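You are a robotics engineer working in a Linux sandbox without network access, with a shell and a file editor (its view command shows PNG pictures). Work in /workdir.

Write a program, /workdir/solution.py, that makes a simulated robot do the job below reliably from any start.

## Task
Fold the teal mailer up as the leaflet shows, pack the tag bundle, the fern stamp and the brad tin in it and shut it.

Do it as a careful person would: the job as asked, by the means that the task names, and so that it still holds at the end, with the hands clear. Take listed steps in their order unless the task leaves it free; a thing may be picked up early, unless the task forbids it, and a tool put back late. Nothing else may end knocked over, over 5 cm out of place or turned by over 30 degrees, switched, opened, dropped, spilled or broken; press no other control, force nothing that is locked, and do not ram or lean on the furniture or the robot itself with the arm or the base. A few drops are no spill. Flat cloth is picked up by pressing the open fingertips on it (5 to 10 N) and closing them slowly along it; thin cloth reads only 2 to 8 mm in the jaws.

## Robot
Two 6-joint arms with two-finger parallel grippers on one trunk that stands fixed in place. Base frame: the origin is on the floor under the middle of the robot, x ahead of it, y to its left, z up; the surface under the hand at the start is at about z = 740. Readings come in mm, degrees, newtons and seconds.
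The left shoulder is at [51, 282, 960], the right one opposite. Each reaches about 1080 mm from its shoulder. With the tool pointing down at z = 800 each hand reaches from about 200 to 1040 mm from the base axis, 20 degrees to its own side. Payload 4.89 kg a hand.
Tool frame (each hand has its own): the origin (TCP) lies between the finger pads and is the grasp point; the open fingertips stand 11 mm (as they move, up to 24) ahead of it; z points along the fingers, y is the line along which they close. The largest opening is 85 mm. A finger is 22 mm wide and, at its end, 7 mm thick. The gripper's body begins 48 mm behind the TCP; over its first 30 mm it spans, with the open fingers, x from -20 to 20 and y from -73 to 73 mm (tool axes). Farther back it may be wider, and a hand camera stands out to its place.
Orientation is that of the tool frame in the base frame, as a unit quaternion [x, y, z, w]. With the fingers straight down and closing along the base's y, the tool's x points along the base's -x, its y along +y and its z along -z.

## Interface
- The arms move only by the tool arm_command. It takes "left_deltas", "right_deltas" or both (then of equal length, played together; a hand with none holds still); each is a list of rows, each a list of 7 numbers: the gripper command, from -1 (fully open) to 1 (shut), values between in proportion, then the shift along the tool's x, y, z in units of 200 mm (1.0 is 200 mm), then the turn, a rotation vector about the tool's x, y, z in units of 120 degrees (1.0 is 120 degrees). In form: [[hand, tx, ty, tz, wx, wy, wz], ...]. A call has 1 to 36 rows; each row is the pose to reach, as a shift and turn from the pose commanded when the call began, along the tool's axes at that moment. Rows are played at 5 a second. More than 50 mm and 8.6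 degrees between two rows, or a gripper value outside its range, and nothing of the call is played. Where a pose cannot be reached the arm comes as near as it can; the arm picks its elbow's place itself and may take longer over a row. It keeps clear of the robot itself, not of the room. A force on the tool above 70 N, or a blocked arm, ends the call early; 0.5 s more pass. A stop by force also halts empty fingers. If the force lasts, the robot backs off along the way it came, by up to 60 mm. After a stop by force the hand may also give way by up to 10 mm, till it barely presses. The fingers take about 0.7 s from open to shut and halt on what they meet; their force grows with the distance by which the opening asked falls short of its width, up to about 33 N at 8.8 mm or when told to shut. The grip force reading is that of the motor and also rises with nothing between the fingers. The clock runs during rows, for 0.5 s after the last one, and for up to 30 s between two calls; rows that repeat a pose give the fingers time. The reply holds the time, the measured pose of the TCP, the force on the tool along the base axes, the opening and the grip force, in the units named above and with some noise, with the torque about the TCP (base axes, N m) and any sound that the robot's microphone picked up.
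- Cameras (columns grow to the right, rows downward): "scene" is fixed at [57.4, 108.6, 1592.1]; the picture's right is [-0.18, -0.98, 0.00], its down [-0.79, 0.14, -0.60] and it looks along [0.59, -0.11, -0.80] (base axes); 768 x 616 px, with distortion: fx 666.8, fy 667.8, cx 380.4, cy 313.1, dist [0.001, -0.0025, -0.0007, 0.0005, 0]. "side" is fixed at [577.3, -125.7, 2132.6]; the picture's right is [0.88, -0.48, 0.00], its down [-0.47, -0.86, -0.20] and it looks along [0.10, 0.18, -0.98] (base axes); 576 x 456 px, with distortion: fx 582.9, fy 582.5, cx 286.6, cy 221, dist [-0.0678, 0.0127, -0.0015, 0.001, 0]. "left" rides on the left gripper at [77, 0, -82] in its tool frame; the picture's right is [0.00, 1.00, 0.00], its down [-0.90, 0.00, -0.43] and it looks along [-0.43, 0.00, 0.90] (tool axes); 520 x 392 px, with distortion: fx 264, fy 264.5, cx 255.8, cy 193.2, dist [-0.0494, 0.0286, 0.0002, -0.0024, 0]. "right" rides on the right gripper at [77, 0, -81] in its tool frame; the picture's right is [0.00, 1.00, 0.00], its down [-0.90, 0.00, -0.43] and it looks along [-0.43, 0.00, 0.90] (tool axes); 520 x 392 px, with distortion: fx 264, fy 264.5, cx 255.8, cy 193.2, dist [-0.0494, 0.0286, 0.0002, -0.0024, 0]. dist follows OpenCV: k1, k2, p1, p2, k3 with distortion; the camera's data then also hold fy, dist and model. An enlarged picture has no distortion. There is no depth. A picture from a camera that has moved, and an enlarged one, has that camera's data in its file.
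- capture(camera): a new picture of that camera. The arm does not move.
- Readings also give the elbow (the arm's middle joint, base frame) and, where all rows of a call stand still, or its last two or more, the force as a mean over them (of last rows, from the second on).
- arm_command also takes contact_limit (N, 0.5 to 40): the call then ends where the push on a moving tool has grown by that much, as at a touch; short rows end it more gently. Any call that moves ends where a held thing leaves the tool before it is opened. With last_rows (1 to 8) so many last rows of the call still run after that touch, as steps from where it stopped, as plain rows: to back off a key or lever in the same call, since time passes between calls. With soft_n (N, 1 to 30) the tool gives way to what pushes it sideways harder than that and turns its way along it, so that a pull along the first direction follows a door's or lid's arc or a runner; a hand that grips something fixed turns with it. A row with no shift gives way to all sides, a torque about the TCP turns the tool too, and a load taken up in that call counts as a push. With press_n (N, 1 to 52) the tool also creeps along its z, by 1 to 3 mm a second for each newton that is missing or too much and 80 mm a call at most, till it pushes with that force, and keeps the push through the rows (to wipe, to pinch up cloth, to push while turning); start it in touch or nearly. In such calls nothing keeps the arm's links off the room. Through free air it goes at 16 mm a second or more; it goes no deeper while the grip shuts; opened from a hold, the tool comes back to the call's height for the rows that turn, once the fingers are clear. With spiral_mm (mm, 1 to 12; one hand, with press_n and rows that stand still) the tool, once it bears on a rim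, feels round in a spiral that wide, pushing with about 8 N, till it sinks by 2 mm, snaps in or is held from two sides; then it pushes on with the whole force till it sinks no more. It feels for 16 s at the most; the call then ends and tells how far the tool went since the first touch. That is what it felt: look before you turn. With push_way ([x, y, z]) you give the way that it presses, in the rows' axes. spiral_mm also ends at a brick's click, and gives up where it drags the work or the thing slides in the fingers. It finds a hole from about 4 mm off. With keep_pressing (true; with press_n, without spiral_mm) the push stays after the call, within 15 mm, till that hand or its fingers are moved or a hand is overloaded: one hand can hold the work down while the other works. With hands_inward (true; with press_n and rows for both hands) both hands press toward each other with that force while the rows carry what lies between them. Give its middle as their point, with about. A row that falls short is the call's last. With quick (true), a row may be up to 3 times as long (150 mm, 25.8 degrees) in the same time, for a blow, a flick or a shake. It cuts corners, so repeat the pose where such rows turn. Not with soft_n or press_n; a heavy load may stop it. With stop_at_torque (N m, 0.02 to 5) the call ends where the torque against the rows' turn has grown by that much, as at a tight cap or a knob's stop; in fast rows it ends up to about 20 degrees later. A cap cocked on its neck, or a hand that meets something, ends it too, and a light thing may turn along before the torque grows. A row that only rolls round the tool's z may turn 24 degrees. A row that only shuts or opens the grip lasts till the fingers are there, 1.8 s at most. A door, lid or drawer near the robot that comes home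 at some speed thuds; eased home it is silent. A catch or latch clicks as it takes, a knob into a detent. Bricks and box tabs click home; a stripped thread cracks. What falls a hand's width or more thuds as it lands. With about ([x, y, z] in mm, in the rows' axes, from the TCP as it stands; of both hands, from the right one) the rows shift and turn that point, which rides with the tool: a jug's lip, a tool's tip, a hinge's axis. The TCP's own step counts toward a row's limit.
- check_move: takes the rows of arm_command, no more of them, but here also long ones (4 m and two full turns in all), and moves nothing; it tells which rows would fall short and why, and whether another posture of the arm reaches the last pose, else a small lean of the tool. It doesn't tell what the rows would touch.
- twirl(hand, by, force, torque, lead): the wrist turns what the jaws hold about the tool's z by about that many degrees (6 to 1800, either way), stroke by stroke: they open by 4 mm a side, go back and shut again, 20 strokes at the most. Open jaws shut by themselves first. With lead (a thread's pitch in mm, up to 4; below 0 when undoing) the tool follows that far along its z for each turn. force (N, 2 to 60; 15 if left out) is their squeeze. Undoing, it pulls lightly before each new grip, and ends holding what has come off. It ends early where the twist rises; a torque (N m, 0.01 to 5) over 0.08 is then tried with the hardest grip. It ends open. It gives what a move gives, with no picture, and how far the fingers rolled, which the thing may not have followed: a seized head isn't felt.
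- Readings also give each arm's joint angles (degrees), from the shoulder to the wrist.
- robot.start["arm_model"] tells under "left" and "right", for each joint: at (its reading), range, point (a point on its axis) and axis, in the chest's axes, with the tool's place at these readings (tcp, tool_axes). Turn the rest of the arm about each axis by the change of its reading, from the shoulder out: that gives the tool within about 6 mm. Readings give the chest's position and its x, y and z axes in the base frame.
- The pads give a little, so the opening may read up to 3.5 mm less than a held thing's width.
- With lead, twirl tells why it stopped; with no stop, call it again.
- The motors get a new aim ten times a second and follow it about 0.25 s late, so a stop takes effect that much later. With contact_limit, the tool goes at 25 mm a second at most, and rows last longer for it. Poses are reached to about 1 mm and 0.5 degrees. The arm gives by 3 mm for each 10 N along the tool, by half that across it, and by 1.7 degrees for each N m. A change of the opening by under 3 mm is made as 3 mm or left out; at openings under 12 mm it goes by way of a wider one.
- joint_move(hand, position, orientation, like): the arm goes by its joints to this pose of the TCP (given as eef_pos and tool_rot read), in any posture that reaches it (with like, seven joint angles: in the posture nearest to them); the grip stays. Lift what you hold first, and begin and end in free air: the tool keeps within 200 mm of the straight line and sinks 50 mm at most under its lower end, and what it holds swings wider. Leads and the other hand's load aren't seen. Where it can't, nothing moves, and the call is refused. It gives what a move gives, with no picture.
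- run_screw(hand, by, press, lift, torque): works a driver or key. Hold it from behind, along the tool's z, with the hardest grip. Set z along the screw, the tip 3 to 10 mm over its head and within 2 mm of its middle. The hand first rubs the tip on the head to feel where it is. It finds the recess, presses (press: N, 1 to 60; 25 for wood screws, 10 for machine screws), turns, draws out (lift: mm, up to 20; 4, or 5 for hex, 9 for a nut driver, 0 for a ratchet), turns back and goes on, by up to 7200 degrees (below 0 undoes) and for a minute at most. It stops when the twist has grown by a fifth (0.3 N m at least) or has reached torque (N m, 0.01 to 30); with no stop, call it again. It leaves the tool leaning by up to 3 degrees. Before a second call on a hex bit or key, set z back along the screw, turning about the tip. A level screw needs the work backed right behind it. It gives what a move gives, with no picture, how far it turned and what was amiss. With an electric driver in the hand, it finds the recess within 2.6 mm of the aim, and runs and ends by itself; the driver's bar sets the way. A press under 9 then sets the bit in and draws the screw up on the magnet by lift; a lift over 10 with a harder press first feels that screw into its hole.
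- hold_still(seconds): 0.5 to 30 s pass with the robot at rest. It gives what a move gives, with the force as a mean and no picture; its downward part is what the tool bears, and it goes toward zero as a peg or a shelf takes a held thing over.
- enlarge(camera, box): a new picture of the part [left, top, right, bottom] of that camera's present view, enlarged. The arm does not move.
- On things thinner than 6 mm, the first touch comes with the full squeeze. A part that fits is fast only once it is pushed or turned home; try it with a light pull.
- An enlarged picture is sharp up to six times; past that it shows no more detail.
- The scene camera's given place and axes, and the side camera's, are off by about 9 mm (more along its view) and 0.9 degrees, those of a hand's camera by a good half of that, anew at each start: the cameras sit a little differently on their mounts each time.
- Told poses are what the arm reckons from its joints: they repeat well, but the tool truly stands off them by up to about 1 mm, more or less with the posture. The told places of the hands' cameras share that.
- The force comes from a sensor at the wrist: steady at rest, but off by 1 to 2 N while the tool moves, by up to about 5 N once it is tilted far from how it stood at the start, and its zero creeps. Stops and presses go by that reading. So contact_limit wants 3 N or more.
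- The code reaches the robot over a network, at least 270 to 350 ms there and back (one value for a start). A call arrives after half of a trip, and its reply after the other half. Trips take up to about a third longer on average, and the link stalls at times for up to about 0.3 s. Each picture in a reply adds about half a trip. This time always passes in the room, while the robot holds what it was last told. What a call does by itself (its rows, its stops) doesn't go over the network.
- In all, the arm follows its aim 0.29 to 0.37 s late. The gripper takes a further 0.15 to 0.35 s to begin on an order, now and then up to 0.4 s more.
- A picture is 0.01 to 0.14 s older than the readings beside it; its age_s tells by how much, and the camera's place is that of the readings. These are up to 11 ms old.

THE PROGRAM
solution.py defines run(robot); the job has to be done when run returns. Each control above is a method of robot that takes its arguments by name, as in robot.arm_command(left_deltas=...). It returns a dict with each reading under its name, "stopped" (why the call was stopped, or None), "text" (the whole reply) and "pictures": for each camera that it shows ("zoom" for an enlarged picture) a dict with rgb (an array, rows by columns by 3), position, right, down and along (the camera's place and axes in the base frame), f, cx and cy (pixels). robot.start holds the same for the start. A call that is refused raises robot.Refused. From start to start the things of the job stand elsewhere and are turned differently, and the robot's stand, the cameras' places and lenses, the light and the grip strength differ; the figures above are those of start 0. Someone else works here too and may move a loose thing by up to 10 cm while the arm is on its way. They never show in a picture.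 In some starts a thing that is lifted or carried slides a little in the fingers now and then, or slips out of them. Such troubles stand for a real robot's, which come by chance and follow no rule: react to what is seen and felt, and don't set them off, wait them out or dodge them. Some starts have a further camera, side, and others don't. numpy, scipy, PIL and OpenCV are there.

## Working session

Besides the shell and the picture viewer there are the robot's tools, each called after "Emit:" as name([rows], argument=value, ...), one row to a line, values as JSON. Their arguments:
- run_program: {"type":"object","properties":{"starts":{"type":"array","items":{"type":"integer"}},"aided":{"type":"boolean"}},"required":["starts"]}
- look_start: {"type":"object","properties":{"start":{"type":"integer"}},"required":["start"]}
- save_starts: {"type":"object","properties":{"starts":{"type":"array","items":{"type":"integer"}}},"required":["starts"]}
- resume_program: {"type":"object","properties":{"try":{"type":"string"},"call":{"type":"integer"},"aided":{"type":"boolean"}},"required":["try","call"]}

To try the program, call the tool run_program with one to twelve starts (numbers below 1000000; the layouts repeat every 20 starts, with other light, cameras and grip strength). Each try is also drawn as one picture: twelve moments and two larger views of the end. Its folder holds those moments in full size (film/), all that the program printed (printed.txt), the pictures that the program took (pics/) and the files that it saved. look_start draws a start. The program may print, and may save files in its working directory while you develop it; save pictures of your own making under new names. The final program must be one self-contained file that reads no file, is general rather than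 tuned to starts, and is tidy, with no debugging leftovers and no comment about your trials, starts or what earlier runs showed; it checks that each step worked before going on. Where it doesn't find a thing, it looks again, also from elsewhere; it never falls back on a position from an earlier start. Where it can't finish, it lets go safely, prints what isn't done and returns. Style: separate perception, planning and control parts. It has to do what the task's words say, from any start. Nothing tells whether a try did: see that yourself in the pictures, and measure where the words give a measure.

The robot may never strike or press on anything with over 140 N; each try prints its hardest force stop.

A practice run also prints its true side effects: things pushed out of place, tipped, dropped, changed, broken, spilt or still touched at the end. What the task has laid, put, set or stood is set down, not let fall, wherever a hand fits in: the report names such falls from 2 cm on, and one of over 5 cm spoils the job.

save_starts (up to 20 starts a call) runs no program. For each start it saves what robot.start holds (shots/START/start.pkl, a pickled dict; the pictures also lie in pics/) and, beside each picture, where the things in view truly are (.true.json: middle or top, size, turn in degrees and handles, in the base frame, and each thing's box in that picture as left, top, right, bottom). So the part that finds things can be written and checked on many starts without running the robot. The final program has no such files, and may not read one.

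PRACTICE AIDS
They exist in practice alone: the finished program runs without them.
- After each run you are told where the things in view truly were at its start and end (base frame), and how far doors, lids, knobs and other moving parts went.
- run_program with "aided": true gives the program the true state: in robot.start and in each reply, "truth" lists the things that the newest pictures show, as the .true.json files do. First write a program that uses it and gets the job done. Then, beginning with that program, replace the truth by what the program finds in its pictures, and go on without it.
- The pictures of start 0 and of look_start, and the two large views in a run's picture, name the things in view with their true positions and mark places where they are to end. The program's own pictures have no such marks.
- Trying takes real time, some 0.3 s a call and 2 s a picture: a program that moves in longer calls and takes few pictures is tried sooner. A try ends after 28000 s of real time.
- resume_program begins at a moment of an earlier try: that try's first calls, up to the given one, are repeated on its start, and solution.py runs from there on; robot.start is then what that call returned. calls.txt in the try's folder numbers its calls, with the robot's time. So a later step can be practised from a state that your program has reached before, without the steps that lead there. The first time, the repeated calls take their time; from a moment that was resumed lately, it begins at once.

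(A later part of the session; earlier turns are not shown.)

Emit:
run_program(starts=[40,41,42,43,44,45,46,47,48,49,50,51], aided=true)

```text
start 40: the program ran to its end; ended at 1703 s after 649 calls; force stops 0; side effects: none; picture: runs/060_start40/film.png
truly, at the start (base frame, mm): teal mailer middle [528.0, 232.0, 741.0], turned -49.0 degrees; tag bundle middle [777.0, -167.0, 748.0], turned -110.0 degrees; teal mailer inside top [531.0, 234.0, 743.0], turned -49.0 degrees; fern stamp middle [681.0, -19.0, 748.0], turned -99.0 degrees; brad tin middle [754.0, -53.0, 748.0], turned -142.0 degrees; teal mailer lid middle [656.0, 342.0, 741.0], turned to -0.0 degrees (shut 90.0, open 0.0); teal mailer left lid wing middle [589.0, 418.0, 741.0], turned to 0.0 degrees (shut 90.0, open 0.0); teal mailer tuck flap middle [716.0, 393.0, 741.0], turned to -0.0 degrees (shut 90.0, open 0.0); teal mailer back wall middle [592.0, 287.0, 741.0], turned to -0.0 degrees (shut 90.0, open 0.0); teal mailer left back ear middle [521.0, 368.0, 741.0], turned to 0.0 degrees (shut 90.0, open 0.0); teal mailer right lid wing middle [721.0, 264.0, 741.0], turned to 0.0 degrees (shut 90.0, open 0.0); teal mailer right back ear middle [661.0, 205.0, 741.0], turned to 0.0 degrees (shut 90.0, open 0.0); teal mailer left outer wall middle [448.0, 324.0, 741.0], turned to -0.0 degrees (shut 90.0, open 0.0); teal mailer left wall top middle [424.0, 352.0, 741.0], turned to -0.0 degrees (shut 90.0, open 0.0); teal mailer left inner wall middle [401.0, 380.0, 741.0], turned to -0.0 degrees (shut 90.0, open 0.0); teal mailer right outer wall middle [607.0, 139.0, 741.0], turned to -0.0 degrees (shut 90.0, open 0.0)
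truly, at the end (base frame, mm): fern stamp middle [696.0, 64.0, 748.0], turned -98.0 degrees; teal mailer right wall top middle [502.0, 91.0, 809.0], turned to 85.7 degrees (shut 90.0, open 0.0); teal mailer left wall top middle [493.0, 261.0, 809.0], turned to 90.2 degrees (shut 90.0, open 0.0); teal mailer right lid wing middle [504.0, 100.0, 782.0], turned to 91.8 degrees (shut 90.0, open 0.0); teal mailer left lid wing middle [496.0, 253.0, 782.0], turned to 90.9 degrees (shut 90.0, open 0.0); teal mailer lid middle [498.0, 176.0, 806.0], turned to 91.5 degrees (shut 90.0, open 0.0); teal mailer right outer wall middle [502.0, 88.0, 775.0], turned to 89.6 degrees (shut 90.0, open 0.0); teal mailer right inner wall middle [502.0, 95.0, 776.0], turned to 93.6 degrees (shut 90.0, open 0.0); teal mailer left outer wall middle [493.0, 264.0, 775.0], turned to 89.6 degrees (shut 90.0, open 0.0); teal mailer left inner wall middle [493.0, 257.0, 776.0], turned to 89.2 degrees (shut 90.0, open 0.0); teal mailer front wall middle [446.0, 173.0, 775.0], turned to 89.3 degrees (shut 90.0, open 0.0); teal mailer tuck flap middle [449.0, 173.0, 774.0], turned to 88.1 degrees (shut 90.0, open 0.0); teal mailer back wall middle [549.0, 179.0, 775.0], turned to 91.1 degrees (shut 90.0, open 0.0)
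truly, parts that move: teal mailer lid turns from 90 (shut) to 0 (open) degrees: -0 at the start, -1.9 to 91.5 on the way, 91.5 at the end; teal mailer left lid wing turns from 90 (shut) to 0 (open) degrees: 0 at the start, 0 to 162.8 on the way, 90.9 at the end; teal mailer tuck flap turns from 90 (shut) to 0 (open) degrees: -0 at the start, -1 to 113.5 on the way, 88.1 at the end; teal mailer back wall turns from 90 (shut) to 0 (open) degrees: -0 at the start, -0 to 91.1 on the way, 91.1 at the end; teal mailer left back ear turns from 90 (shut) to 0 (open) degrees: 0 at the start, 0 to 169 on the way, 89.5 at the end; teal mailer right lid wing turns from 90 (shut) to 0 (open) degrees: 0 at the start, -1.1 to 159 on the way, 91.8 at the end; teal mailer right back ear turns from 90 (shut) to 0 (open) degrees: 0 at the start, 0 to 168.6 on the way, 89.5 at the end; teal mailer left outer wall turns from 90 (shut) to 0 (open) degrees: -0 at the start, -0.1 to 90.4 on the way, 89.6 at the end
trouble with 'pack the fern stamp': no free way for the right hand
trouble with 'pack the fern stamp': the fingers missed the fern stamp
DONE

start 41: the program ran to its end; ended at 1650 s after 639 calls; force stops 0; side effects: none; picture: runs/060_start41/film.png
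truly, at the start (base frame, mm): teal mailer middle [518.0, 246.0, 741.0], turned -53.0 degrees; tag bundle middle [817.0, -96.0, 748.0], turned -90.0 degrees; teal mailer inside top [521.0, 249.0, 743.0], turned -53.0 degrees; fern stamp middle [571.0, -18.0, 748.0], turned -60.0 degrees; brad tin middle [664.0, -149.0, 748.0], turned -26.0 degrees; teal mailer lid middle [651.0, 349.0, 741.0], turned to -0.0 degrees (shut 90.0, open 0.0); teal mailer left lid wing middle [589.0, 429.0, 741.0], turned to 0.0 degrees (shut 90.0, open 0.0); teal mailer tuck flap middle [714.0, 397.0, 741.0], turned to -0.0 degrees (shut 90.0, open 0.0); teal mailer back wall middle [585.0, 298.0, 741.0], turned to -0.0 degrees (shut 90.0, open 0.0); teal mailer left back ear middle [518.0, 382.0, 741.0], turned to 0.0 degrees (shut 90.0, open 0.0); teal mailer right lid wing middle [713.0, 268.0, 741.0], turned to 0.0 degrees (shut 90.0, open 0.0); teal mailer right back ear middle [649.0, 212.0, 741.0], turned to 0.0 degrees (shut 90.0, open 0.0); teal mailer right inner wall middle [636.0, 92.0, 741.0], turned to -0.0 degrees (shut 90.0, open 0.0); teal mailer right front ear middle [517.0, 110.0, 741.0], turned to -0.0 degrees (shut 90.0, open 0.0); teal mailer left outer wall middle [443.0, 343.0, 741.0], turned to -0.0 degrees (shut 90.0, open 0.0); teal mailer right wall top middle [614.0, 120.0, 741.0], turned to -0.0 degrees (shut 90.0, open 0.0)
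truly, at the end (base frame, mm): teal mailer right wall top middle [537.0, 114.0, 809.0], turned to 88.0 degrees (shut 90.0, open 0.0); teal mailer left wall top middle [501.0, 281.0, 809.0], turned to 90.2 degrees (shut 90.0, open 0.0); teal mailer right lid wing middle [537.0, 123.0, 782.0], turned to 91.2 degrees (shut 90.0, open 0.0); teal mailer left lid wing middle [505.0, 272.0, 782.0], turned to 92.1 degrees (shut 90.0, open 0.0); teal mailer lid middle [519.0, 198.0, 806.0], turned to 91.5 degrees (shut 90.0, open 0.0); teal mailer right outer wall middle [537.0, 111.0, 775.0], turned to 89.6 degrees (shut 90.0, open 0.0); teal mailer right inner wall middle [536.0, 118.0, 776.0], turned to 91.4 degrees (shut 90.0, open 0.0); teal mailer left outer wall middle [500.0, 284.0, 775.0], turned to 89.6 degrees (shut 90.0, open 0.0); teal mailer left inner wall middle [502.0, 277.0, 776.0], turned to 89.2 degrees (shut 90.0, open 0.0); teal mailer front wall middle [468.0, 187.0, 775.0], turned to 89.3 degrees (shut 90.0, open 0.0); teal mailer tuck flap middle [471.0, 187.0, 774.0], turned to 88.1 degrees (shut 90.0, open 0.0); teal mailer back wall middle [569.0, 208.0, 775.0], turned to 91.1 degrees (shut 90.0, open 0.0)
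truly, parts that move: teal mailer lid turns from 90 (shut) to 0 (open) degrees: -0 at the start, -3.7 to 91.5 on the way, 91.5 at the end; teal mailer left lid wing turns from 90 (shut) to 0 (open) degrees: 0 at the start, 0 to 159.1 on the way, 92.1 at the end; teal mailer tuck flap turns from 90 (shut) to 0 (open) degrees: -0 at the start, -1.4 to 112.3 on the way, 88.1 at the end; teal mailer back wall turns from 90 (shut) to 0 (open) degrees: -0 at the start, -0 to 91.1 on the way, 91.1 at the end; teal mailer left back ear turns from 90 (shut) to 0 (open) degrees: 0 at the start, 0 to 168.6 on the way, 89.5 at the end; teal mailer right lid wing turns from 90 (shut) to 0 (open) degrees: 0 at the start, -0.7 to 160.1 on the way, 91.2 at the end; teal mailer right back ear turns from 90 (shut) to 0 (open) degrees: 0 at the start, 0 to 168.7 on the way, 89.5 at the end; teal mailer right inner wall turns from 90 (shut) to 0 (open) degrees: -0 at the start, -0 to 110 on the way, 91.4 at the end
DONE

start 42: the program ran to its end; ended at 1583 s after 638 calls; force stops 0; side effects: none; picture: runs/060_start42/film.png
truly, at the start (base frame, mm): teal mailer middle [543.0, 150.0, 741.0], turned -21.0 degrees; tag bundle middle [816.0, -104.0, 748.0], turned 56.0 degrees; teal mailer inside top [545.0, 154.0, 743.0], turned -21.0 degrees; fern stamp middle [905.0, 7.0, 748.0], turned 88.0 degrees; brad tin middle [859.0, -204.0, 748.0], turned 42.0 degrees; teal mailer tuck flap middle [631.0, 382.0, 741.0], turned to -0.0 degrees (shut 90.0, open 0.0); teal mailer lid middle [603.0, 307.0, 741.0], turned to -0.0 degrees (shut 90.0, open 0.0); teal mailer right lid wing middle [698.0, 271.0, 741.0], turned to 0.0 degrees (shut 90.0, open 0.0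); teal mailer back wall middle [573.0, 230.0, 741.0], turned to -0.0 degrees (shut 90.0, open 0.0); teal mailer right back ear middle [673.0, 190.0, 741.0], turned to 0.0 degrees (shut 90.0, open 0.0); teal mailer left lid wing middle [508.0, 343.0, 741.0], turned to 0.0 degrees (shut 90.0, open 0.0); teal mailer right front ear middle [614.0, 34.0, 741.0], turned to -0.0 degrees (shut 90.0, open 0.0); teal mailer left back ear middle [472.0, 266.0, 741.0], turned to 0.0 degrees (shut 90.0, open 0.0); teal mailer front wall middle [513.0, 71.0, 741.0], turned to 0.0 degrees (shut 90.0, open 0.0); teal mailer right outer wall middle [657.0, 107.0, 741.0], turned to -0.0 degrees (shut 90.0, open 0.0); teal mailer right wall top middle [692.0, 93.0, 741.0], turned to -0.0 degrees (shut 90.0, open 0.0)
truly, at the end (base frame, mm): teal mailer right wall top middle [607.0, 46.0, 809.0], turned to 89.0 degrees (shut 90.0, open 0.0); teal mailer left wall top middle [526.0, 195.0, 808.0], turned to 90.8 degrees (shut 90.0, open 0.0); teal mailer right lid wing middle [604.0, 54.0, 782.0], turned to 92.2 degrees (shut 90.0, open 0.0); teal mailer left lid wing middle [531.0, 189.0, 782.0], turned to 90.0 degrees (shut 90.0, open 0.0); teal mailer lid middle [567.0, 121.0, 806.0], turned to 91.5 degrees (shut 90.0, open 0.0); teal mailer right outer wall middle [609.0, 43.0, 775.0], turned to 89.6 degrees (shut 90.0, open 0.0); teal mailer right inner wall middle [605.0, 49.0, 776.0], turned to 90.4 degrees (shut 90.0, open 0.0); teal mailer left outer wall middle [524.0, 198.0, 775.0], turned to 89.6 degrees (shut 90.0, open 0.0); teal mailer left inner wall middle [527.0, 192.0, 776.0], turned to 88.6 degrees (shut 90.0, open 0.0); teal mailer front wall middle [521.0,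 96.0, 775.0], turned to 89.3 degrees (shut 90.0, open 0.0); teal mailer tuck flap middle [523.0, 97.0, 774.0], turned to 88.1 degrees (shut 90.0, open 0.0); teal mailer back wall middle [611.0, 145.0, 775.0], turned to 91.1 degrees (shut 90.0, open 0.0)
truly, parts that move: teal mailer tuck flap turns from 90 (shut) to 0 (open) degrees: -0 at the start, -1.8 to 113.7 on the way, 88.1 at the end; teal mailer lid turns from 90 (shut) to 0 (open) degrees: -0 at the start, -4.4 to 91.5 on the way, 91.5 at the end; teal mailer right lid wing turns from 90 (shut) to 0 (open) degrees: 0 at the start, -2.2 to 162.2 on the way, 92.2 at the end; teal mailer back wall turns from 90 (shut) to 0 (open) degrees: -0 at the start, -0 to 91.1 on the way, 91.1 at the end; teal mailer right back ear turns from 90 (shut) to 0 (open) degrees: 0 at the start, 0 to 169.8 on the way, 89.4 at the end; teal mailer left lid wing turns from 90 (shut) to 0 (open) degrees: 0 at the start, -3.7 to 157.7 on the way, 90 at the end; teal mailer right front ear turns from 90 (shut) to 0 (open) degrees: -0 at the start, -44.6 to 145.1 on the way, 89.4 at the end; teal mailer left back ear turns from 90 (shut) to 0 (open) degrees: 0 at the start, 0 to 168.1 on the way, 89.4 at the end
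trouble with 'fold the front wall up': the flap's edge slipped off the fingertip
DONE

start 43: the program ran to its end; ended at 1567 s after 624 calls; force stops 0; side effects: none; picture: runs/060_start43/film.png
truly, at the start (base frame, mm): teal mailer middle [648.0, 160.0, 741.0], turned -68.0 degrees; tag bundle middle [610.0, -126.0, 748.0], turned -115.0 degrees; teal mailer inside top [651.0, 161.0, 743.0], turned -68.0 degrees; fern stamp middle [606.0, -30.0, 748.0], turned 63.0 degrees; brad tin middle [699.0, -194.0, 748.0], turned -16.0 degrees; teal mailer left outer wall middle [602.0, 273.0, 741.0], turned to -0.0 degrees (shut 90.0, open 0.0); teal mailer left front ear middle [530.0, 228.0, 741.0], turned to -0.0 degrees (shut 90.0, open 0.0); teal mailer left wall top middle [589.0, 307.0, 741.0], turned to -0.0 degrees (shut 90.0, open 0.0); mailer leaflet middle [882.0, -145.0, 873.0], turned -100.0 degrees; teal mailer front wall middle [569.0, 128.0, 741.0], turned to 0.0 degrees (shut 90.0, open 0.0); teal mailer left back ear middle [685.0, 290.0, 741.0], turned to 0.0 degrees (shut 90.0, open 0.0); teal mailer back wall middle [727.0, 191.0, 741.0], turned to -0.0 degrees (shut 90.0, open 0.0); teal mailer left inner wall middle [575.0, 340.0, 741.0], turned to -0.0 degrees (shut 90.0, open 0.0); teal mailer left lid wing middle [766.0, 316.0, 741.0], turned to 0.0 degrees (shut 90.0, open 0.0); teal mailer right outer wall middle [693.0, 46.0, 741.0], turned to -0.0 degrees (shut 90.0, open 0.0); teal mailer right front ear middle [610.0, 29.0, 741.0], turned to -0.0 degrees (shut 90.0, open 0.0)
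truly, at the end (base frame, mm): teal mailer middle [641.0, 162.0, 741.0], turned -67.0 degrees; teal mailer left wall top middle [608.0, 240.0, 809.0], turned to 90.0 degrees (shut 90.0, open 0.0); teal mailer right wall top middle [674.0, 83.0, 809.0], turned to 85.8 degrees (shut 90.0, open 0.0); teal mailer left lid wing middle [613.0, 233.0, 782.0], turned to 91.6 degrees (shut 90.0, open 0.0); teal mailer lid middle [641.0, 162.0, 806.0], turned to 91.5 degrees (shut 90.0, open 0.0); teal mailer right lid wing middle [673.0, 92.0, 782.0], turned to 90.5 degrees (shut 90.0, open 0.0); teal mailer left outer wall middle [607.0, 243.0, 775.0], turned to 89.6 degrees (shut 90.0, open 0.0); teal mailer left inner wall middle [609.0, 237.0, 776.0], turned to 89.4 degrees (shut 90.0, open 0.0); teal mailer right outer wall middle [675.0, 80.0, 775.0], turned to 89.6 degrees (shut 90.0, open 0.0); teal mailer right inner wall middle [673.0, 87.0, 776.0], turned to 93.6 degrees (shut 90.0, open 0.0); teal mailer front wall middle [593.0, 141.0, 775.0], turned to 89.3 degrees (shut 90.0, open 0.0); teal mailer tuck flap middle [596.0, 143.0, 774.0], turned to 88.1 degrees (shut 90.0, open 0.0); teal mailer back wall middle [688.0, 181.0, 775.0], turned to 91.1 degrees (shut 90.0, open 0.0); mailer leaflet middle [882.0, -145.0, 873.0], turned -100.0 degrees
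truly, parts that move: teal mailer left outer wall turns from 90 (shut) to 0 (open) degrees: -0 at the start, -0 to 90.4 on the way, 89.6 at the end; teal mailer left front ear turns from 90 (shut) to 0 (open) degrees: -0 at the start, -27.9 to 146.2 on the way, 89.4 at the end; teal mailer left wall top turns from 90 (shut) to 0 (open) degrees: -0 at the start, -0.1 to 99.3 on the way, 90 at the end; teal mailer front wall turns from 90 (shut) to 0 (open) degrees: 0 at the start, 0 to 147.1 on the way, 89.3 at the end; teal mailer left back ear turns from 90 (shut) to 0 (open) degrees: 0 at the start, 0 to 171.9 on the way, 89.4 at the end; teal mailer back wall turns from 90 (shut) to 0 (open) degrees: -0 at the start, -0 to 91.1 on the way, 91.1 at the end; teal mailer left inner wall turns from 90 (shut) to 0 (open) degrees: -0 at the start, -0 to 108.6 on the way, 89.4 at the end; teal mailer left lid wing turns from 90 (shut) to 0 (open) degrees: 0 at the start, -1.6 to 162.4 on the way, 91.6 at the end
DONE

start 44: the program ran to its end; ended at 1088 s after 406 calls; force stops 0; side effects: none; picture: runs/060_start44/film.png
truly, at the start (base frame, mm): teal mailer middle [337.0, -216.0, 741.0], turned -63.0 degrees; tag bundle middle [404.0, -516.0, 748.0], turned -95.0 degrees; teal mailer inside top [340.0, -215.0, 743.0], turned -63.0 degrees; fern stamp middle [359.0, -612.0, 748.0], turned -32.0 degrees; brad tin middle [308.0, -544.0, 748.0], turned -75.0 degrees; teal mailer left lid wing middle [441.0, -50.0, 741.0], turned to 0.0 degrees (shut 90.0, open 0.0); teal mailer lid middle [487.0, -141.0, 741.0], turned to -0.0 degrees (shut 90.0, open 0.0); teal mailer tuck flap middle [558.0, -105.0, 741.0], turned to -0.0 degrees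 (shut 90.0, open 0.0); teal mailer left back ear middle [363.0, -83.0, 741.0], turned to 0.0 degrees (shut 90.0, open 0.0); teal mailer back wall middle [413.0, -178.0, 741.0], turned to -0.0 degrees (shut 90.0, open 0.0); notched top rail middle [245.0, -970.0, 752.0], turned 0.0 degrees; teal mailer right lid wing middle [532.0, -232.0, 741.0], turned to 0.0 degrees (shut 90.0, open 0.0); yellow fence card middle [373.0, -970.0, 803.0], turned -90.0 degrees; notched top rail middle [300.0, -970.0, 752.0], turned 0.0 degrees; blue sky card middle [409.0, -970.0, 803.0], turned -90.0 degrees; teal mailer left outer wall middle [282.0, -107.0, 741.0], turned to -0.0 degrees (shut 90.0, open 0.0)
truly, at the end (base frame, mm): teal mailer middle [394.0, -224.0, 741.0], turned -84.0 degrees; tag bundle middle [402.0, -264.0, 751.0], turned 11.0 degrees; teal mailer inside top [398.0, -223.0, 743.0], turned -84.0 degrees; fern stamp middle [359.0, -612.0, 748.0], turned -32.0 degrees; brad tin middle [308.0, -544.0, 748.0], turned -75.0 degrees; teal mailer tuck flap middle [448.0, -218.0, 938.0], turned to -0.0 degrees (shut 90.0, open 0.0); teal mailer right lid wing middle [459.0, -319.0, 858.0], turned to -1.3 degrees (shut 90.0, open 0.0); teal mailer left lid wing middle [436.0, -117.0, 858.0], turned to 0.1 degrees (shut 90.0, open 0.0); teal mailer lid middle [447.0, -218.0, 858.0], turned to -0.1 degrees (shut 90.0, open 0.0); teal mailer right wall top middle [404.0, -308.0, 808.0], turned to 91.4 degrees (shut 90.0, open 0.0); teal mailer left wall top middle [385.0, -139.0, 809.0], turned to 86.6 degrees (shut 90.0, open 0.0); teal mailer right outer wall middle [404.0, -312.0, 775.0], turned to 89.6 degrees (shut 90.0, open 0.0); teal mailer right inner wall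 middle [403.0, -305.0, 776.0], turned to 87.9 degrees (shut 90.0, open 0.0); teal mailer left outer wall middle [385.0, -136.0, 775.0], turned to 89.6 degrees (shut 90.0, open 0.0); teal mailer left inner wall middle [386.0, -143.0, 776.0], turned to 92.8 degrees (shut 90.0, open 0.0); teal mailer right front ear middle [375.0, -311.0, 774.0], turned to 89.4 degrees (shut 90.0, open 0.0)
truly, parts that move: teal mailer left lid wing turns from 90 (shut) to 0 (open) degrees: 0 at the start, 0 to 0.1 on the way, 0.1 at the end; teal mailer lid turns from 90 (shut) to 0 (open) degrees: -0 at the start, -0.1 to 0.1 on the way, -0.1 at the end; teal mailer tuck flap turns from 90 (shut) to 0 (open) degrees: -0 at the start, -0 to -0 on the way, -0 at the end; teal mailer left back ear turns from 90 (shut) to 0 (open) degrees: 0 at the start, 0 to 169.1 on the way, 89.4 at the end; teal mailer back wall turns from 90 (shut) to 0 (open) degrees: -0 at the start, -0.1 to 89.2 on the way, 89.2 at the end; teal mailer right lid wing turns from 90 (shut) to 0 (open) degrees: 0 at the start, -1.5 to 0.1 on the way, -1.3 at the end; teal mailer left outer wall turns from 90 (shut) to 0 (open) degrees: -0 at the start, -0 to 90.4 on the way, 89.6 at the end; door turns from 0 (shut) to 100 (open) degrees: 0 at the start, 0 to 0 on the way, 0 at the end
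ENDED Lost('there is no room for the next step')

start 45: the program ran to its end; ended at 1719 s after 660 calls; force stops 0; side effects: none; picture: runs/060_start45/film.png
truly, at the start (base frame, mm): teal mailer middle [534.0, 199.0, 741.0], turned -8.0 degrees; tag bundle middle [749.0, -34.0, 748.0], turned 69.0 degrees; teal mailer inside top [534.0, 203.0, 743.0], turned -8.0 degrees; fern stamp middle [690.0, 57.0, 748.0], turned -24.0 degrees; brad tin middle [854.0, -153.0, 748.0], turned -26.0 degrees; teal mailer right back ear middle [652.0, 267.0, 741.0], turned to 0.0 degrees (shut 90.0, open 0.0); teal mailer right lid wing middle [659.0, 351.0, 741.0], turned to 0.0 degrees (shut 90.0, open 0.0); teal mailer back wall middle [546.0, 284.0, 741.0], turned to -0.0 degrees (shut 90.0, open 0.0); teal mailer lid middle [558.0, 366.0, 741.0], turned to -0.0 degrees (shut 90.0, open 0.0); teal mailer right outer wall middle [655.0, 182.0, 741.0], turned to -0.0 degrees (shut 90.0, open 0.0); teal mailer right wall top middle [691.0, 176.0, 741.0], turned to -0.0 degrees (shut 90.0, open 0.0); teal mailer right inner wall middle [727.0, 171.0, 741.0], turned to -0.0 degrees (shut 90.0, open 0.0); teal mailer tuck flap middle [570.0, 445.0, 741.0], turned to -0.0 degrees (shut 90.0, open 0.0); teal mailer right front ear middle [628.0, 101.0, 741.0], turned to -0.0 degrees (shut 90.0, open 0.0); teal mailer left lid wing middle [458.0, 380.0, 741.0], turned to 0.0 degrees (shut 90.0, open 0.0); teal mailer left back ear middle [439.0, 298.0, 741.0], turned to 0.0 degrees (shut 90.0, open 0.0)
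truly, at the end (base frame, mm): teal mailer right wall top middle [589.0, 134.0, 809.0], turned to 87.1 degrees (shut 90.0, open 0.0); teal mailer left wall top middle [563.0, 302.0, 809.0], turned to 89.0 degrees (shut 90.0, open 0.0); teal mailer right lid wing middle [590.0, 143.0, 782.0], turned to 90.8 degrees (shut 90.0, open 0.0); teal mailer left lid wing middle [567.0, 295.0, 782.0], turned to 90.0 degrees (shut 90.0, open 0.0); teal mailer lid middle [577.0, 218.0, 806.0], turned to 91.5 degrees (shut 90.0, open 0.0); teal mailer right outer wall middle [590.0, 131.0, 775.0], turned to 89.6 degrees (shut 90.0, open 0.0); teal mailer right inner wall middle [588.0, 138.0, 776.0], turned to 92.3 degrees (shut 90.0, open 0.0); teal mailer left outer wall middle [563.0, 306.0, 775.0], turned to 89.6 degrees (shut 90.0, open 0.0); teal mailer left inner wall middle [564.0, 299.0, 776.0], turned to 90.4 degrees (shut 90.0, open 0.0); teal mailer front wall middle [525.0, 210.0, 775.0], turned to 89.3 degrees (shut 90.0, open 0.0); teal mailer tuck flap middle [528.0, 211.0, 774.0], turned to 88.1 degrees (shut 90.0, open 0.0); teal mailer back wall middle [627.0, 226.0, 775.0], turned to 91.0 degrees (shut 90.0, open 0.0); door lever middle [538.0, 766.0, 1021.0], turned to -0.0 degrees (shut 0.0, open 40.0)
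truly, parts that move: teal mailer right back ear turns from 90 (shut) to 0 (open) degrees: 0 at the start, 0 to 168.9 on the way, 89.4 at the end; teal mailer right lid wing turns from 90 (shut) to 0 (open) degrees: 0 at the start, 0 to 159.7 on the way, 90.8 at the end; teal mailer back wall turns from 90 (shut) to 0 (open) degrees: -0 at the start, -0 to 91.1 on the way, 91 at the end; teal mailer lid turns from 90 (shut) to 0 (open) degrees: -0 at the start, -1.5 to 91.5 on the way, 91.5 at the end; teal mailer right outer wall turns from 90 (shut) to 0 (open) degrees: -0 at the start, -0.2 to 90.4 on the way, 89.6 at the end; teal mailer right wall top turns from 90 (shut) to 0 (open) degrees: -0 at the start, -0 to 99.6 on the way, 87.1 at the end; teal mailer right inner wall turns from 90 (shut) to 0 (open) degrees: -0 at the start, -0 to 109.8 on the way, 92.3 at the end; teal mailer tuck flap turns from 90 (shut) to 0 (open) degrees: -0 at the start, -1.3 to 113.8 on the way, 88.1 at the end
DONE

start 46: the program ran to its end; ended at 1586 s after 622 calls; force stops 0; side effects: none; picture: runs/060_start46/film.png
truly, at the start (base frame, mm): teal mailer middle [490.0, 84.0, 741.0], turned -64.0 degrees; tag bundle middle [918.0, -214.0, 748.0], turned -37.0 degrees; teal mailer inside top [494.0, 85.0, 743.0], turned -64.0 degrees; fern stamp middle [774.0, -119.0, 748.0], turned -18.0 degrees; brad tin middle [704.0, -171.0, 748.0], turned -141.0 degrees; teal mailer tuck flap middle [714.0, 191.0, 741.0], turned to -0.0 degrees (shut 90.0, open 0.0); teal mailer lid middle [642.0, 157.0, 741.0], turned to -0.0 degrees (shut 90.0, open 0.0); teal mailer left lid wing middle [597.0, 248.0, 741.0], turned to 0.0 degrees (shut 90.0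, open 0.0); teal mailer right lid wing middle [686.0, 65.0, 741.0], turned to 0.0 degrees (shut 90.0, open 0.0); teal mailer back wall middle [567.0, 121.0, 741.0], turned to -0.0 degrees (shut 90.0, open 0.0); teal mailer left back ear middle [519.0, 217.0, 741.0], turned to 0.0 degrees (shut 90.0, open 0.0); teal mailer right back ear middle [612.0, 23.0, 741.0], turned to 0.0 degrees (shut 90.0, open 0.0); teal mailer left outer wall middle [437.0, 193.0, 741.0], turned to -0.0 degrees (shut 90.0, open 0.0); teal mailer left wall top middle [421.0, 227.0, 741.0], turned to -0.0 degrees (shut 90.0, open 0.0); teal mailer right outer wall middle [543.0, -26.0, 741.0], turned to -0.0 degrees (shut 90.0, open 0.0); teal mailer left inner wall middle [406.0, 259.0, 741.0], turned to -0.0 degrees (shut 90.0, open 0.0)
truly, at the end (base frame, mm): teal mailer middle [540.0, 65.0, 741.0], turned -84.0 degrees; teal mailer left wall top middle [531.0, 149.0, 809.0], turned to 89.3 degrees (shut 90.0, open 0.0); teal mailer right wall top middle [550.0, -20.0, 809.0], turned to 87.5 degrees (shut 90.0, open 0.0); teal mailer left lid wing middle [534.0, 140.0, 782.0], turned to 92.3 degrees (shut 90.0, open 0.0); teal mailer right lid wing middle [551.0, -11.0, 782.0], turned to 92.6 degrees (shut 90.0, open 0.0); teal mailer lid middle [541.0, 65.0, 806.0], turned to 91.5 degrees (shut 90.0, open 0.0); teal mailer left outer wall middle [530.0, 153.0, 775.0], turned to 89.6 degrees (shut 90.0, open 0.0); teal mailer right outer wall middle [550.0, -23.0, 775.0], turned to 89.6 degrees (shut 90.0, open 0.0); teal mailer left inner wall middle [531.0, 145.0, 776.0], turned to 90.1 degrees (shut 90.0, open 0.0); teal mailer right inner wall middle [549.0, -16.0, 776.0], turned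 to 91.9 degrees (shut 90.0, open 0.0); teal mailer front wall middle [489.0, 59.0, 775.0], turned to 89.3 degrees (shut 90.0, open 0.0); teal mailer tuck flap middle [492.0, 59.0, 774.0], turned to 88.1 degrees (shut 90.0, open 0.0); teal mailer back wall middle [591.0, 70.0, 775.0], turned to 91.1 degrees (shut 90.0, open 0.0)
truly, parts that move: teal mailer tuck flap turns from 90 (shut) to 0 (open) degrees: -0 at the start, -1.3 to 113.9 on the way, 88.1 at the end; teal mailer lid turns from 90 (shut) to 0 (open) degrees: -0 at the start, -2.9 to 91.5 on the way, 91.5 at the end; teal mailer left lid wing turns from 90 (shut) to 0 (open) degrees: 0 at the start, 0 to 159.1 on the way, 92.3 at the end; teal mailer right lid wing turns from 90 (shut) to 0 (open) degrees: 0 at the start, -1 to 160.6 on the way, 92.6 at the end; teal mailer back wall turns from 90 (shut) to 0 (open) degrees: -0 at the start, -0 to 91.1 on the way, 91.1 at the end; teal mailer left back ear turns from 90 (shut) to 0 (open) degrees: 0 at the start, 0 to 170.4 on the way, 89.4 at the end; teal mailer right back ear turns from 90 (shut) to 0 (open) degrees: 0 at the start, 0 to 169.4 on the way, 89.5 at the end; teal mailer left outer wall turns from 90 (shut) to 0 (open) degrees: -0 at the start, -0 to 90.4 on the way, 89.6 at the end
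DONE

start 47: the program ran to its end; ended at 1873 s after 652 calls; force stops 0; side effects: none; picture: runs/060_start47/film.png
truly, at the start (base frame, mm): teal mailer middle [448.0, -138.0, 741.0], turned -54.0 degrees; tag bundle middle [515.0, -580.0, 748.0], turned -130.0 degrees; teal mailer inside top [451.0, -136.0, 743.0], turned -54.0 degrees; fern stamp middle [361.0, -415.0, 748.0], turned -1.0 degrees; brad tin middle [489.0, -411.0, 748.0], turned -78.0 degrees; teal mailer back wall middle [517.0, -88.0, 741.0], turned to -0.0 degrees (shut 90.0, open 0.0); teal mailer left back ear middle [452.0, -2.0, 741.0], turned to 0.0 degrees (shut 90.0, open 0.0); teal mailer left outer wall middle [376.0, -39.0, 741.0], turned to -0.0 degrees (shut 90.0, open 0.0); teal mailer lid middle [584.0, -40.0, 741.0], turned to -0.0 degrees (shut 90.0, open 0.0); teal mailer front wall middle [379.0, -188.0, 741.0], turned to 0.0 degrees (shut 90.0, open 0.0); teal mailer left wall top middle [355.0, -9.0, 741.0], turned to -0.0 degrees (shut 90.0, open 0.0); teal mailer left lid wing middle [524.0, 43.0, 741.0], turned to 0.0 degrees (shut 90.0, open 0.0); teal mailer right back ear middle [578.0, -177.0, 741.0], turned to 0.0 degrees (shut 90.0, open 0.0); teal mailer left front ear middle [317.0, -100.0, 741.0], turned to -0.0 degrees (shut 90.0, open 0.0); teal mailer right outer wall middle [519.0, -237.0, 741.0], turned to -0.0 degrees (shut 90.0, open 0.0); teal mailer left inner wall middle [334.0, 20.0, 741.0], turned to -0.0 degrees (shut 90.0, open 0.0)
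truly, at the end (base frame, mm): teal mailer middle [509.0, -163.0, 741.0], turned -69.0 degrees; teal mailer right wall top middle [540.0, -243.0, 808.0], turned to 91.0 degrees (shut 90.0, open 0.0); teal mailer left wall top middle [478.0, -84.0, 809.0], turned to 89.5 degrees (shut 90.0, open 0.0); teal mailer right lid wing middle [538.0, -234.0, 782.0], turned to 90.8 degrees (shut 90.0, open 0.0); teal mailer lid middle [509.0, -163.0, 806.0], turned to 91.4 degrees (shut 90.0, open 0.0); teal mailer left lid wing middle [483.0, -91.0, 782.0], turned to 91.1 degrees (shut 90.0, open 0.0); teal mailer right outer wall middle [541.0, -246.0, 775.0], turned to 89.6 degrees (shut 90.0, open 0.0); teal mailer right inner wall middle [538.0, -239.0, 776.0], turned to 88.4 degrees (shut 90.0, open 0.0); teal mailer right front ear middle [512.0, -253.0, 774.0], turned to 89.4 degrees (shut 90.0, open 0.0); teal mailer left outer wall middle [477.0, -81.0, 775.0], turned to 89.6 degrees (shut 90.0, open 0.0); teal mailer left inner wall middle [480.0, -88.0, 776.0], turned to 89.8 degrees (shut 90.0, open 0.0); teal mailer front wall middle [461.0, -182.0, 775.0], turned to 89.2 degrees (shut 90.0, open 0.0); teal mailer tuck flap middle [463.0, -181.0, 774.0], turned to 88.2 degrees (shut 90.0, open 0.0); teal mailer back wall middle [556.0, -145.0, 775.0], turned to 91.1 degrees (shut 90.0, open 0.0); mailer leaflet middle [728.0, -554.0, 873.0], turned -93.0 degrees
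truly, parts that move: teal mailer back wall turns from 90 (shut) to 0 (open) degrees: -0 at the start, -0 to 91.1 on the way, 91.1 at the end; teal mailer left back ear turns from 90 (shut) to 0 (open) degrees: 0 at the start, 0 to 169 on the way, 89.5 at the end; teal mailer left outer wall turns from 90 (shut) to 0 (open) degrees: -0 at the start, -0 to 90.4 on the way, 89.6 at the end; teal mailer lid turns from 90 (shut) to 0 (open) degrees: -0 at the start, -3.7 to 91.5 on the way, 91.4 at the end; teal mailer front wall turns from 90 (shut) to 0 (open) degrees: 0 at the start, 0 to 147.1 on the way, 89.2 at the end; teal mailer left wall top turns from 90 (shut) to 0 (open) degrees: -0 at the start, -0.4 to 99.6 on the way, 89.5 at the end; teal mailer left lid wing turns from 90 (shut) to 0 (open) degrees: 0 at the start, 0 to 155.6 on the way, 91.1 at the end; teal mailer right back ear turns from 90 (shut) to 0 (open) degrees: 0 at the start, 0 to 170.7 on the way, 89.5 at the end
DONE

start 48: the program ran to its end; ended at 1240 s after 459 calls; force stops 0; side effects: none; picture: runs/060_start48/film.png
truly, at the start (base frame, mm): teal mailer middle [588.0, 190.0, 741.0], turned -33.0 degrees; tag bundle middle [902.0, -198.0, 748.0], turned -150.0 degrees; teal mailer inside top [591.0, 193.0, 743.0], turned -33.0 degrees; fern stamp middle [893.0, 62.0, 748.0], turned -24.0 degrees; brad tin middle [736.0, -53.0, 748.0], turned 82.0 degrees; teal mailer left lid wing middle [596.0, 386.0, 741.0], turned to 0.0 degrees (shut 90.0, open 0.0); teal mailer tuck flap middle [725.0, 397.0, 741.0], turned to -0.0 degrees (shut 90.0, open 0.0); teal mailer lid middle [681.0, 331.0, 741.0], turned to -0.0 degrees (shut 90.0, open 0.0);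 teal mailer left back ear middle [544.0, 319.0, 741.0], turned to 0.0 degrees (shut 90.0, open 0.0); teal mailer back wall middle [635.0, 261.0, 741.0], turned to -0.0 degrees (shut 90.0, open 0.0); teal mailer right lid wing middle [766.0, 274.0, 741.0], turned to 0.0 degrees (shut 90.0, open 0.0); teal mailer right front ear middle [633.0, 61.0, 741.0], turned to -0.0 degrees (shut 90.0, open 0.0); teal mailer right back ear middle [724.0, 200.0, 741.0], turned to 0.0 degrees (shut 90.0, open 0.0); teal mailer left outer wall middle [486.0, 257.0, 741.0], turned to -0.0 degrees (shut 90.0, open 0.0); teal mailer left wall top middle [456.0, 277.0, 741.0], turned to -0.0 degrees (shut 90.0, open 0.0); door lever middle [609.0, 766.0, 1021.0], turned to -0.0 degrees (shut 0.0, open 40.0)
truly, at the end (base frame, mm): teal mailer middle [455.0, 137.0, 745.0], turned -92.0 degrees; tag bundle middle [902.0, -198.0, 748.0], turned -150.0 degrees; teal mailer inside top [459.0, 137.0, 747.0], turned -92.0 degrees; fern stamp middle [893.0, 62.0, 748.0], turned -24.0 degrees; brad tin middle [736.0, -53.0, 748.0], turned 82.0 degrees; teal mailer left front ear middle [426.0, 222.0, 783.0], turned to 86.5 degrees (shut 90.0, open 0.0); teal mailer front wall middle [401.0, 137.0, 777.0], turned to 86.3 degrees (shut 90.0, open 0.0); teal mailer left back ear middle [541.0, 219.0, 774.0], turned to 86.8 degrees (shut 90.0, open 0.0); teal mailer right inner wall middle [449.0, 18.0, 808.0], turned to 47.5 degrees (shut 90.0, open 0.0); teal mailer left outer wall middle [459.0, 258.0, 747.0], turned to -9.0 degrees (shut 90.0, open 0.0); teal mailer right front ear middle [421.0, 50.0, 772.0], turned to 86.9 degrees (shut 90.0, open 0.0); teal mailer right lid wing middle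 [620.0, 30.0, 743.0], turned to 1.3 degrees (shut 90.0, open 0.0); teal mailer right back ear middle [536.0, 48.0, 764.0], turned to 90.8 degrees (shut 90.0, open 0.0); teal mailer back wall middle [540.0, 134.0, 747.0], turned to -1.6 degrees (shut 90.0, open 0.0); teal mailer tuck flap middle [703.0, 128.0, 752.0], turned to -0.0 degrees (shut 90.0, open 0.0); teal mailer left wall top middle [461.0, 295.0, 744.0], turned to 3.0 degrees (shut 90.0, open 0.0)
truly, parts that move: teal mailer left lid wing turns from 90 (shut) to 0 (open) degrees: 0 at the start, 0 to 0.1 on the way, 0.1 at the end; teal mailer tuck flap turns from 90 (shut) to 0 (open) degrees: -0 at the start, -0 to -0 on the way, -0 at the end; teal mailer lid turns from 90 (shut) to 0 (open) degrees: -0 at the start, -0.8 to 2.2 on the way, 2.2 at the end; teal mailer left back ear turns from 90 (shut) to 0 (open) degrees: 0 at the start, 0 to 169.6 on the way, 86.8 at the end; teal mailer back wall turns from 90 (shut) to 0 (open) degrees: -0 at the start, -16.3 to 89.1 on the way, -1.6 at the end; teal mailer right lid wing turns from 90 (shut) to 0 (open) degrees: 0 at the start, 0 to 2.6 on the way, 1.3 at the end; teal mailer right front ear turns from 90 (shut) to 0 (open) degrees: -0 at the start, -35.1 to 145.5 on the way, 86.9 at the end; teal mailer right back ear turns from 90 (shut) to 0 (open) degrees: 0 at the start, 0 to 170.7 on the way, 90.8 at the end
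trouble with 'raise the back wall and roll a side wall in': the side wall squeezed to 45.5 mm, which is not three layers
trouble with 'raise the back wall and roll a side wall in': the side wall squeezed to 85.0 mm, which is not three layers
trouble with 'raise the back wall and roll a side wall in': the fingertip did not meet the flap's edge
trouble with 'raise the back wall and roll a side wall in': the mailer has moved
ENDED Lost('there is no room for the next step')

start 49: the program ran to its end; ended at 1589 s after 630 calls; force stops 0; side effects: none; picture: runs/060_start49/film.png
truly, at the start (base frame, mm): teal mailer middle [570.0, 216.0, 741.0], turned -26.0 degrees; tag bundle middle [806.0, -191.0, 748.0], turned 120.0 degrees; teal mailer inside top [571.0, 220.0, 743.0], turned -26.0 degrees; fern stamp middle [751.0, -112.0, 748.0], turned 122.0 degrees; brad tin middle [839.0, 50.0, 748.0], turned 71.0 degrees; teal mailer lid middle [642.0, 368.0, 741.0], turned to -0.0 degrees (shut 90.0, open 0.0); teal mailer tuck flap middle [677.0, 440.0, 741.0], turned to -0.0 degrees (shut 90.0, open 0.0); teal mailer left lid wing middle [550.0, 412.0, 741.0], turned to 0.0 degrees (shut 90.0, open 0.0); teal mailer back wall middle [606.0, 293.0, 741.0], turned to -0.0 degrees (shut 90.0, open 0.0); teal mailer left back ear middle [509.0, 338.0, 741.0], turned to 0.0 degrees (shut 90.0, open 0.0); teal mailer right lid wing middle [734.0, 324.0, 741.0], turned to 0.0 degrees (shut 90.0, open 0.0); teal mailer right back ear middle [703.0, 245.0, 741.0], turned to 0.0 degrees (shut 90.0, open 0.0); teal mailer left outer wall middle [460.0, 269.0, 741.0], turned to -0.0 degrees (shut 90.0, open 0.0); teal mailer left wall top middle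 [426.0, 285.0, 741.0], turned to -0.0 degrees (shut 90.0, open 0.0); teal mailer right outer wall middle [680.0, 164.0, 741.0], turned to -0.0 degrees (shut 90.0, open 0.0); teal mailer left inner wall middle [394.0, 301.0, 741.0], turned to -0.0 degrees (shut 90.0, open 0.0)
truly, at the end (base frame, mm): teal mailer left wall top middle [534.0, 272.0, 809.0], turned to 89.5 degrees (shut 90.0, open 0.0); teal mailer right wall top middle [588.0, 111.0, 809.0], turned to 88.1 degrees (shut 90.0, open 0.0); teal mailer left lid wing middle [538.0, 265.0, 782.0], turned to 90.7 degrees (shut 90.0, open 0.0); teal mailer right lid wing middle [588.0, 120.0, 782.0], turned to 91.0 degrees (shut 90.0, open 0.0); teal mailer lid middle [562.0, 192.0, 806.0], turned to 91.5 degrees (shut 90.0, open 0.0); teal mailer left outer wall middle [533.0, 275.0, 775.0], turned to 89.6 degrees (shut 90.0, open 0.0); teal mailer right outer wall middle [590.0, 108.0, 775.0], turned to 89.6 degrees (shut 90.0, open 0.0); teal mailer left inner wall middle [535.0, 269.0, 776.0], turned to 89.9 degrees (shut 90.0, open 0.0); teal mailer right inner wall middle [587.0, 114.0, 776.0], turned to 91.3 degrees (shut 90.0, open 0.0); teal mailer front wall middle [512.0, 175.0, 775.0], turned to 89.3 degrees (shut 90.0, open 0.0); teal mailer tuck flap middle [515.0, 176.0, 774.0], turned to 88.1 degrees (shut 90.0, open 0.0); teal mailer back wall middle [609.0, 208.0, 775.0], turned to 91.1 degrees (shut 90.0, open 0.0)
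truly, parts that move: teal mailer lid turns from 90 (shut) to 0 (open) degrees: -0 at the start, -2.6 to 91.5 on the way, 91.5 at the end; teal mailer tuck flap turns from 90 (shut) to 0 (open) degrees: -0 at the start, -1.3 to 115.1 on the way, 88.1 at the end; teal mailer left lid wing turns from 90 (shut) to 0 (open) degrees: 0 at the start, 0 to 159.1 on the way, 90.7 at the end; teal mailer back wall turns from 90 (shut) to 0 (open) degrees: -0 at the start, -0.2 to 91.1 on the way, 91.1 at the end; teal mailer left back ear turns from 90 (shut) to 0 (open) degrees: 0 at the start, 0 to 167.7 on the way, 89.4 at the end; teal mailer right lid wing turns from 90 (shut) to 0 (open) degrees: 0 at the start, -1.3 to 160.4 on the way, 91 at the end; teal mailer right back ear turns from 90 (shut) to 0 (open) degrees: 0 at the start, 0 to 169 on the way, 89.4 at the end; teal mailer left outer wall turns from 90 (shut) to 0 (open) degrees: -0 at the start, -0.2 to 90.4 on the way, 89.6 at the end
trouble with 'pack the tag bundle': stopped in row 36 (right hand): the held thing left the tool; the commanded pose is now the measured one
DONE

start 50: the program ran to its end; ended at 1389 s after 483 calls; force stops 0; side effects: none; picture: runs/060_start50/film.png
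truly, at the start (base frame, mm): teal mailer middle [554.0, 30.0, 741.0], turned -35.0 degrees; tag bundle middle [816.0, -194.0, 748.0], turned 66.0 degrees; teal mailer inside top [557.0, 34.0, 743.0], turned -35.0 degrees; fern stamp middle [866.0, -56.0, 748.0], turned 51.0 degrees; brad tin middle [788.0, 31.0, 748.0], turned 141.0 degrees; teal mailer left lid wing middle [569.0, 226.0, 741.0], turned to 0.0 degrees (shut 90.0, open 0.0); teal mailer left back ear middle [515.0, 161.0, 741.0], turned to 0.0 degrees (shut 90.0, open 0.0); teal mailer left wall top middle [425.0, 122.0, 741.0], turned to -0.0 degrees (shut 90.0, open 0.0); teal mailer left outer wall middle [455.0, 101.0, 741.0], turned to -0.0 degrees (shut 90.0, open 0.0); teal mailer left inner wall middle [396.0, 143.0, 741.0], turned to -0.0 degrees (shut 90.0, open 0.0); teal mailer lid middle [652.0, 168.0, 741.0], turned to -0.0 degrees (shut 90.0, open 0.0); teal mailer back wall middle [604.0, 100.0, 741.0], turned to -0.0 degrees (shut 90.0, open 0.0); teal mailer tuck flap middle [698.0, 232.0, 741.0], turned to -0.0 degrees (shut 90.0, open 0.0); teal mailer left front ear middle [418.0, 25.0, 741.0], turned to -0.0 degrees (shut 90.0, open 0.0); teal mailer right lid wing middle [735.0, 108.0, 741.0], turned to 0.0 degrees (shut 90.0, open 0.0); teal mailer right front ear middle [594.0, -100.0, 741.0], turned to -0.0 degrees (shut 90.0, open 0.0)
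truly, at the end (base frame, mm): teal mailer middle [506.0, 116.0, 741.0], turned -72.0 degrees; tag bundle middle [522.0, 78.0, 751.0], turned 22.0 degrees; teal mailer inside top [510.0, 117.0, 743.0], turned -72.0 degrees; fern stamp middle [607.0, 195.0, 748.0], turned 97.0 degrees; brad tin middle [788.0, 31.0, 748.0], turned 141.0 degrees; teal mailer tuck flap middle [558.0, 133.0, 938.0], turned to -0.0 degrees (shut 90.0, open 0.0); teal mailer left lid wing middle [526.0, 229.0, 858.0], turned to 0.1 degrees (shut 90.0, open 0.0); teal mailer right lid wing middle [588.0, 36.0, 858.0], turned to -1.3 degrees (shut 90.0, open 0.0); teal mailer lid middle [557.0, 132.0, 858.0], turned to -0.1 degrees (shut 90.0, open 0.0); teal mailer right wall top middle [532.0, 35.0, 809.0], turned to 87.3 degrees (shut 90.0, open 0.0); teal mailer left wall top middle [480.0, 197.0, 808.0], turned to 94.7 degrees (shut 90.0, open 0.0); teal mailer right outer wall middle [533.0, 32.0, 775.0], turned to 89.6 degrees (shut 90.0, open 0.0); teal mailer left outer wall middle [479.0, 200.0, 775.0], turned to 89.6 degrees (shut 90.0, open 0.0); teal mailer right inner wall middle [531.0, 39.0, 776.0], turned to 92.1 degrees (shut 90.0, open 0.0); teal mailer left inner wall middle [481.0, 194.0, 775.0], turned to 84.6 degrees (shut 90.0, open 0.0); teal mailer left front ear middle [453.0, 189.0, 774.0], turned to 89.5 degrees (shut 90.0, open 0.0)
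truly, parts that move: teal mailer left lid wing turns from 90 (shut) to 0 (open) degrees: 0 at the start, 0 to 0.1 on the way, 0.1 at the end; teal mailer left back ear turns from 90 (shut) to 0 (open) degrees: 0 at the start, 0 to 170.3 on the way, 89.4 at the end; teal mailer left wall top turns from 90 (shut) to 0 (open) degrees: -0 at the start, -0.4 to 99.3 on the way, 94.7 at the end; teal mailer left outer wall turns from 90 (shut) to 0 (open) degrees: -0 at the start, -0.1 to 90.4 on the way, 89.6 at the end; teal mailer left inner wall turns from 90 (shut) to 0 (open) degrees: -0 at the start, -0 to 109.8 on the way, 84.6 at the end; teal mailer lid turns from 90 (shut) to 0 (open) degrees: -0 at the start, -0.1 to 0.1 on the way, -0.1 at the end; teal mailer back wall turns from 90 (shut) to 0 (open) degrees: -0 at the start, -0 to 89.2 on the way, 89.2 at the end; teal mailer tuck flap turns from 90 (shut) to 0 (open) degrees: -0 at the start, -0 to -0 on the way, -0 at the end
trouble with 'pack the fern stamp': no free way for the right hand
trouble with 'pack the fern stamp': stopped in row 16 (right hand): the held thing left the tool; the commanded pose is now the measured one
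trouble with 'pack the fern stamp': the fern stamp has moved
trouble with 'pack the fern stamp': the fern stamp has moved
trouble with 'pack the fern stamp': the fern stamp has moved
ENDED Lost("'pack the fern stamp' keeps failing")

start 51: the program ran to its end; ended at 1572 s after 638 calls; force stops 0; side effects: none; picture: runs/060_start51/film.png
truly, at the start (base frame, mm): teal mailer middle [513.0, 149.0, 741.0], turned -22.0 degrees; tag bundle middle [699.0, -82.0, 748.0], turned -126.0 degrees; teal mailer inside top [514.0, 152.0, 743.0], turned -22.0 degrees; fern stamp middle [607.0, -68.0, 748.0], turned 103.0 degrees; brad tin middle [770.0, -127.0, 748.0], turned -97.0 degrees; teal mailer right lid wing middle [671.0, 265.0, 741.0], turned to 0.0 degrees (shut 90.0, open 0.0); teal mailer lid middle [577.0, 304.0, 741.0], turned to -0.0 degrees (shut 90.0, open 0.0); teal mailer tuck flap middle [608.0, 378.0, 741.0], turned to -0.0 degrees (shut 90.0, open 0.0); teal mailer right back ear middle [644.0, 185.0, 741.0], turned to 0.0 degrees (shut 90.0, open 0.0); teal mailer back wall middle [545.0, 227.0, 741.0], turned to -0.0 degrees (shut 90.0, open 0.0); teal mailer left lid wing middle [483.0, 343.0, 741.0], turned to 0.0 degrees (shut 90.0, open 0.0); teal mailer right outer wall middle [625.0, 102.0, 741.0], turned to -0.0 degrees (shut 90.0, open 0.0); teal mailer left back ear middle [445.0, 267.0, 741.0], turned to 0.0 degrees (shut 90.0, open 0.0); teal mailer right wall top middle [659.0, 88.0, 741.0], turned to -0.0 degrees (shut 90.0, open 0.0); teal mailer right inner wall middle [693.0, 74.0, 741.0], turned to -0.0 degrees (shut 90.0, open 0.0); teal mailer left outer wall middle [400.0, 195.0, 741.0], turned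 to -0.0 degrees (shut 90.0, open 0.0)
truly, at the end (base frame, mm): teal mailer right wall top middle [606.0, 68.0, 809.0], turned to 85.8 degrees (shut 90.0, open 0.0); teal mailer left wall top middle [544.0, 227.0, 808.0], turned to 91.6 degrees (shut 90.0, open 0.0); teal mailer right lid wing middle [604.0, 77.0, 782.0], turned to 91.9 degrees (shut 90.0, open 0.0); teal mailer left lid wing middle [549.0, 220.0, 782.0], turned to 90.9 degrees (shut 90.0, open 0.0); teal mailer lid middle [575.0, 148.0, 806.0], turned to 91.5 degrees (shut 90.0, open 0.0); teal mailer right outer wall middle [607.0, 65.0, 775.0], turned to 89.6 degrees (shut 90.0, open 0.0); teal mailer right inner wall middle [605.0, 72.0, 776.0], turned to 93.5 degrees (shut 90.0, open 0.0); teal mailer left outer wall middle [543.0, 230.0, 775.0], turned to 89.6 degrees (shut 90.0, open 0.0); teal mailer left inner wall middle [545.0, 223.0, 776.0], turned to 87.8 degrees (shut 90.0, open 0.0); teal mailer front wall middle [527.0, 129.0, 775.0], turned to 89.3 degrees (shut 90.0, open 0.0); teal mailer tuck flap middle [529.0, 130.0, 774.0], turned to 88.1 degrees (shut 90.0, open 0.0); teal mailer back wall middle [622.0, 166.0, 775.0], turned to 91.1 degrees (shut 90.0, open 0.0)
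truly, parts that move: teal mailer right lid wing turns from 90 (shut) to 0 (open) degrees: 0 at the start, -1.4 to 162.7 on the way, 91.9 at the end; teal mailer lid turns from 90 (shut) to 0 (open) degrees: -0 at the start, -2.4 to 91.5 on the way, 91.5 at the end; teal mailer tuck flap turns from 90 (shut) to 0 (open) degrees: -0 at the start, -1.3 to 115.1 on the way, 88.1 at the end; teal mailer right back ear turns from 90 (shut) to 0 (open) degrees: 0 at the start, 0 to 169.3 on the way, 89.4 at the end; teal mailer back wall turns from 90 (shut) to 0 (open) degrees: -0 at the start, -0 to 91.1 on the way, 91.1 at the end; teal mailer left lid wing turns from 90 (shut) to 0 (open) degrees: 0 at the start, 0 to 158.5 on the way, 90.9 at the end; teal mailer right outer wall turns from 90 (shut) to 0 (open) degrees: -0 at the start, -0.2 to 90.4 on the way, 89.6 at the end; teal mailer left back ear turns from 90 (shut) to 0 (open) degrees: 0 at the start, 0 to 168.4 on the way, 89.5 at the end
DONE
```

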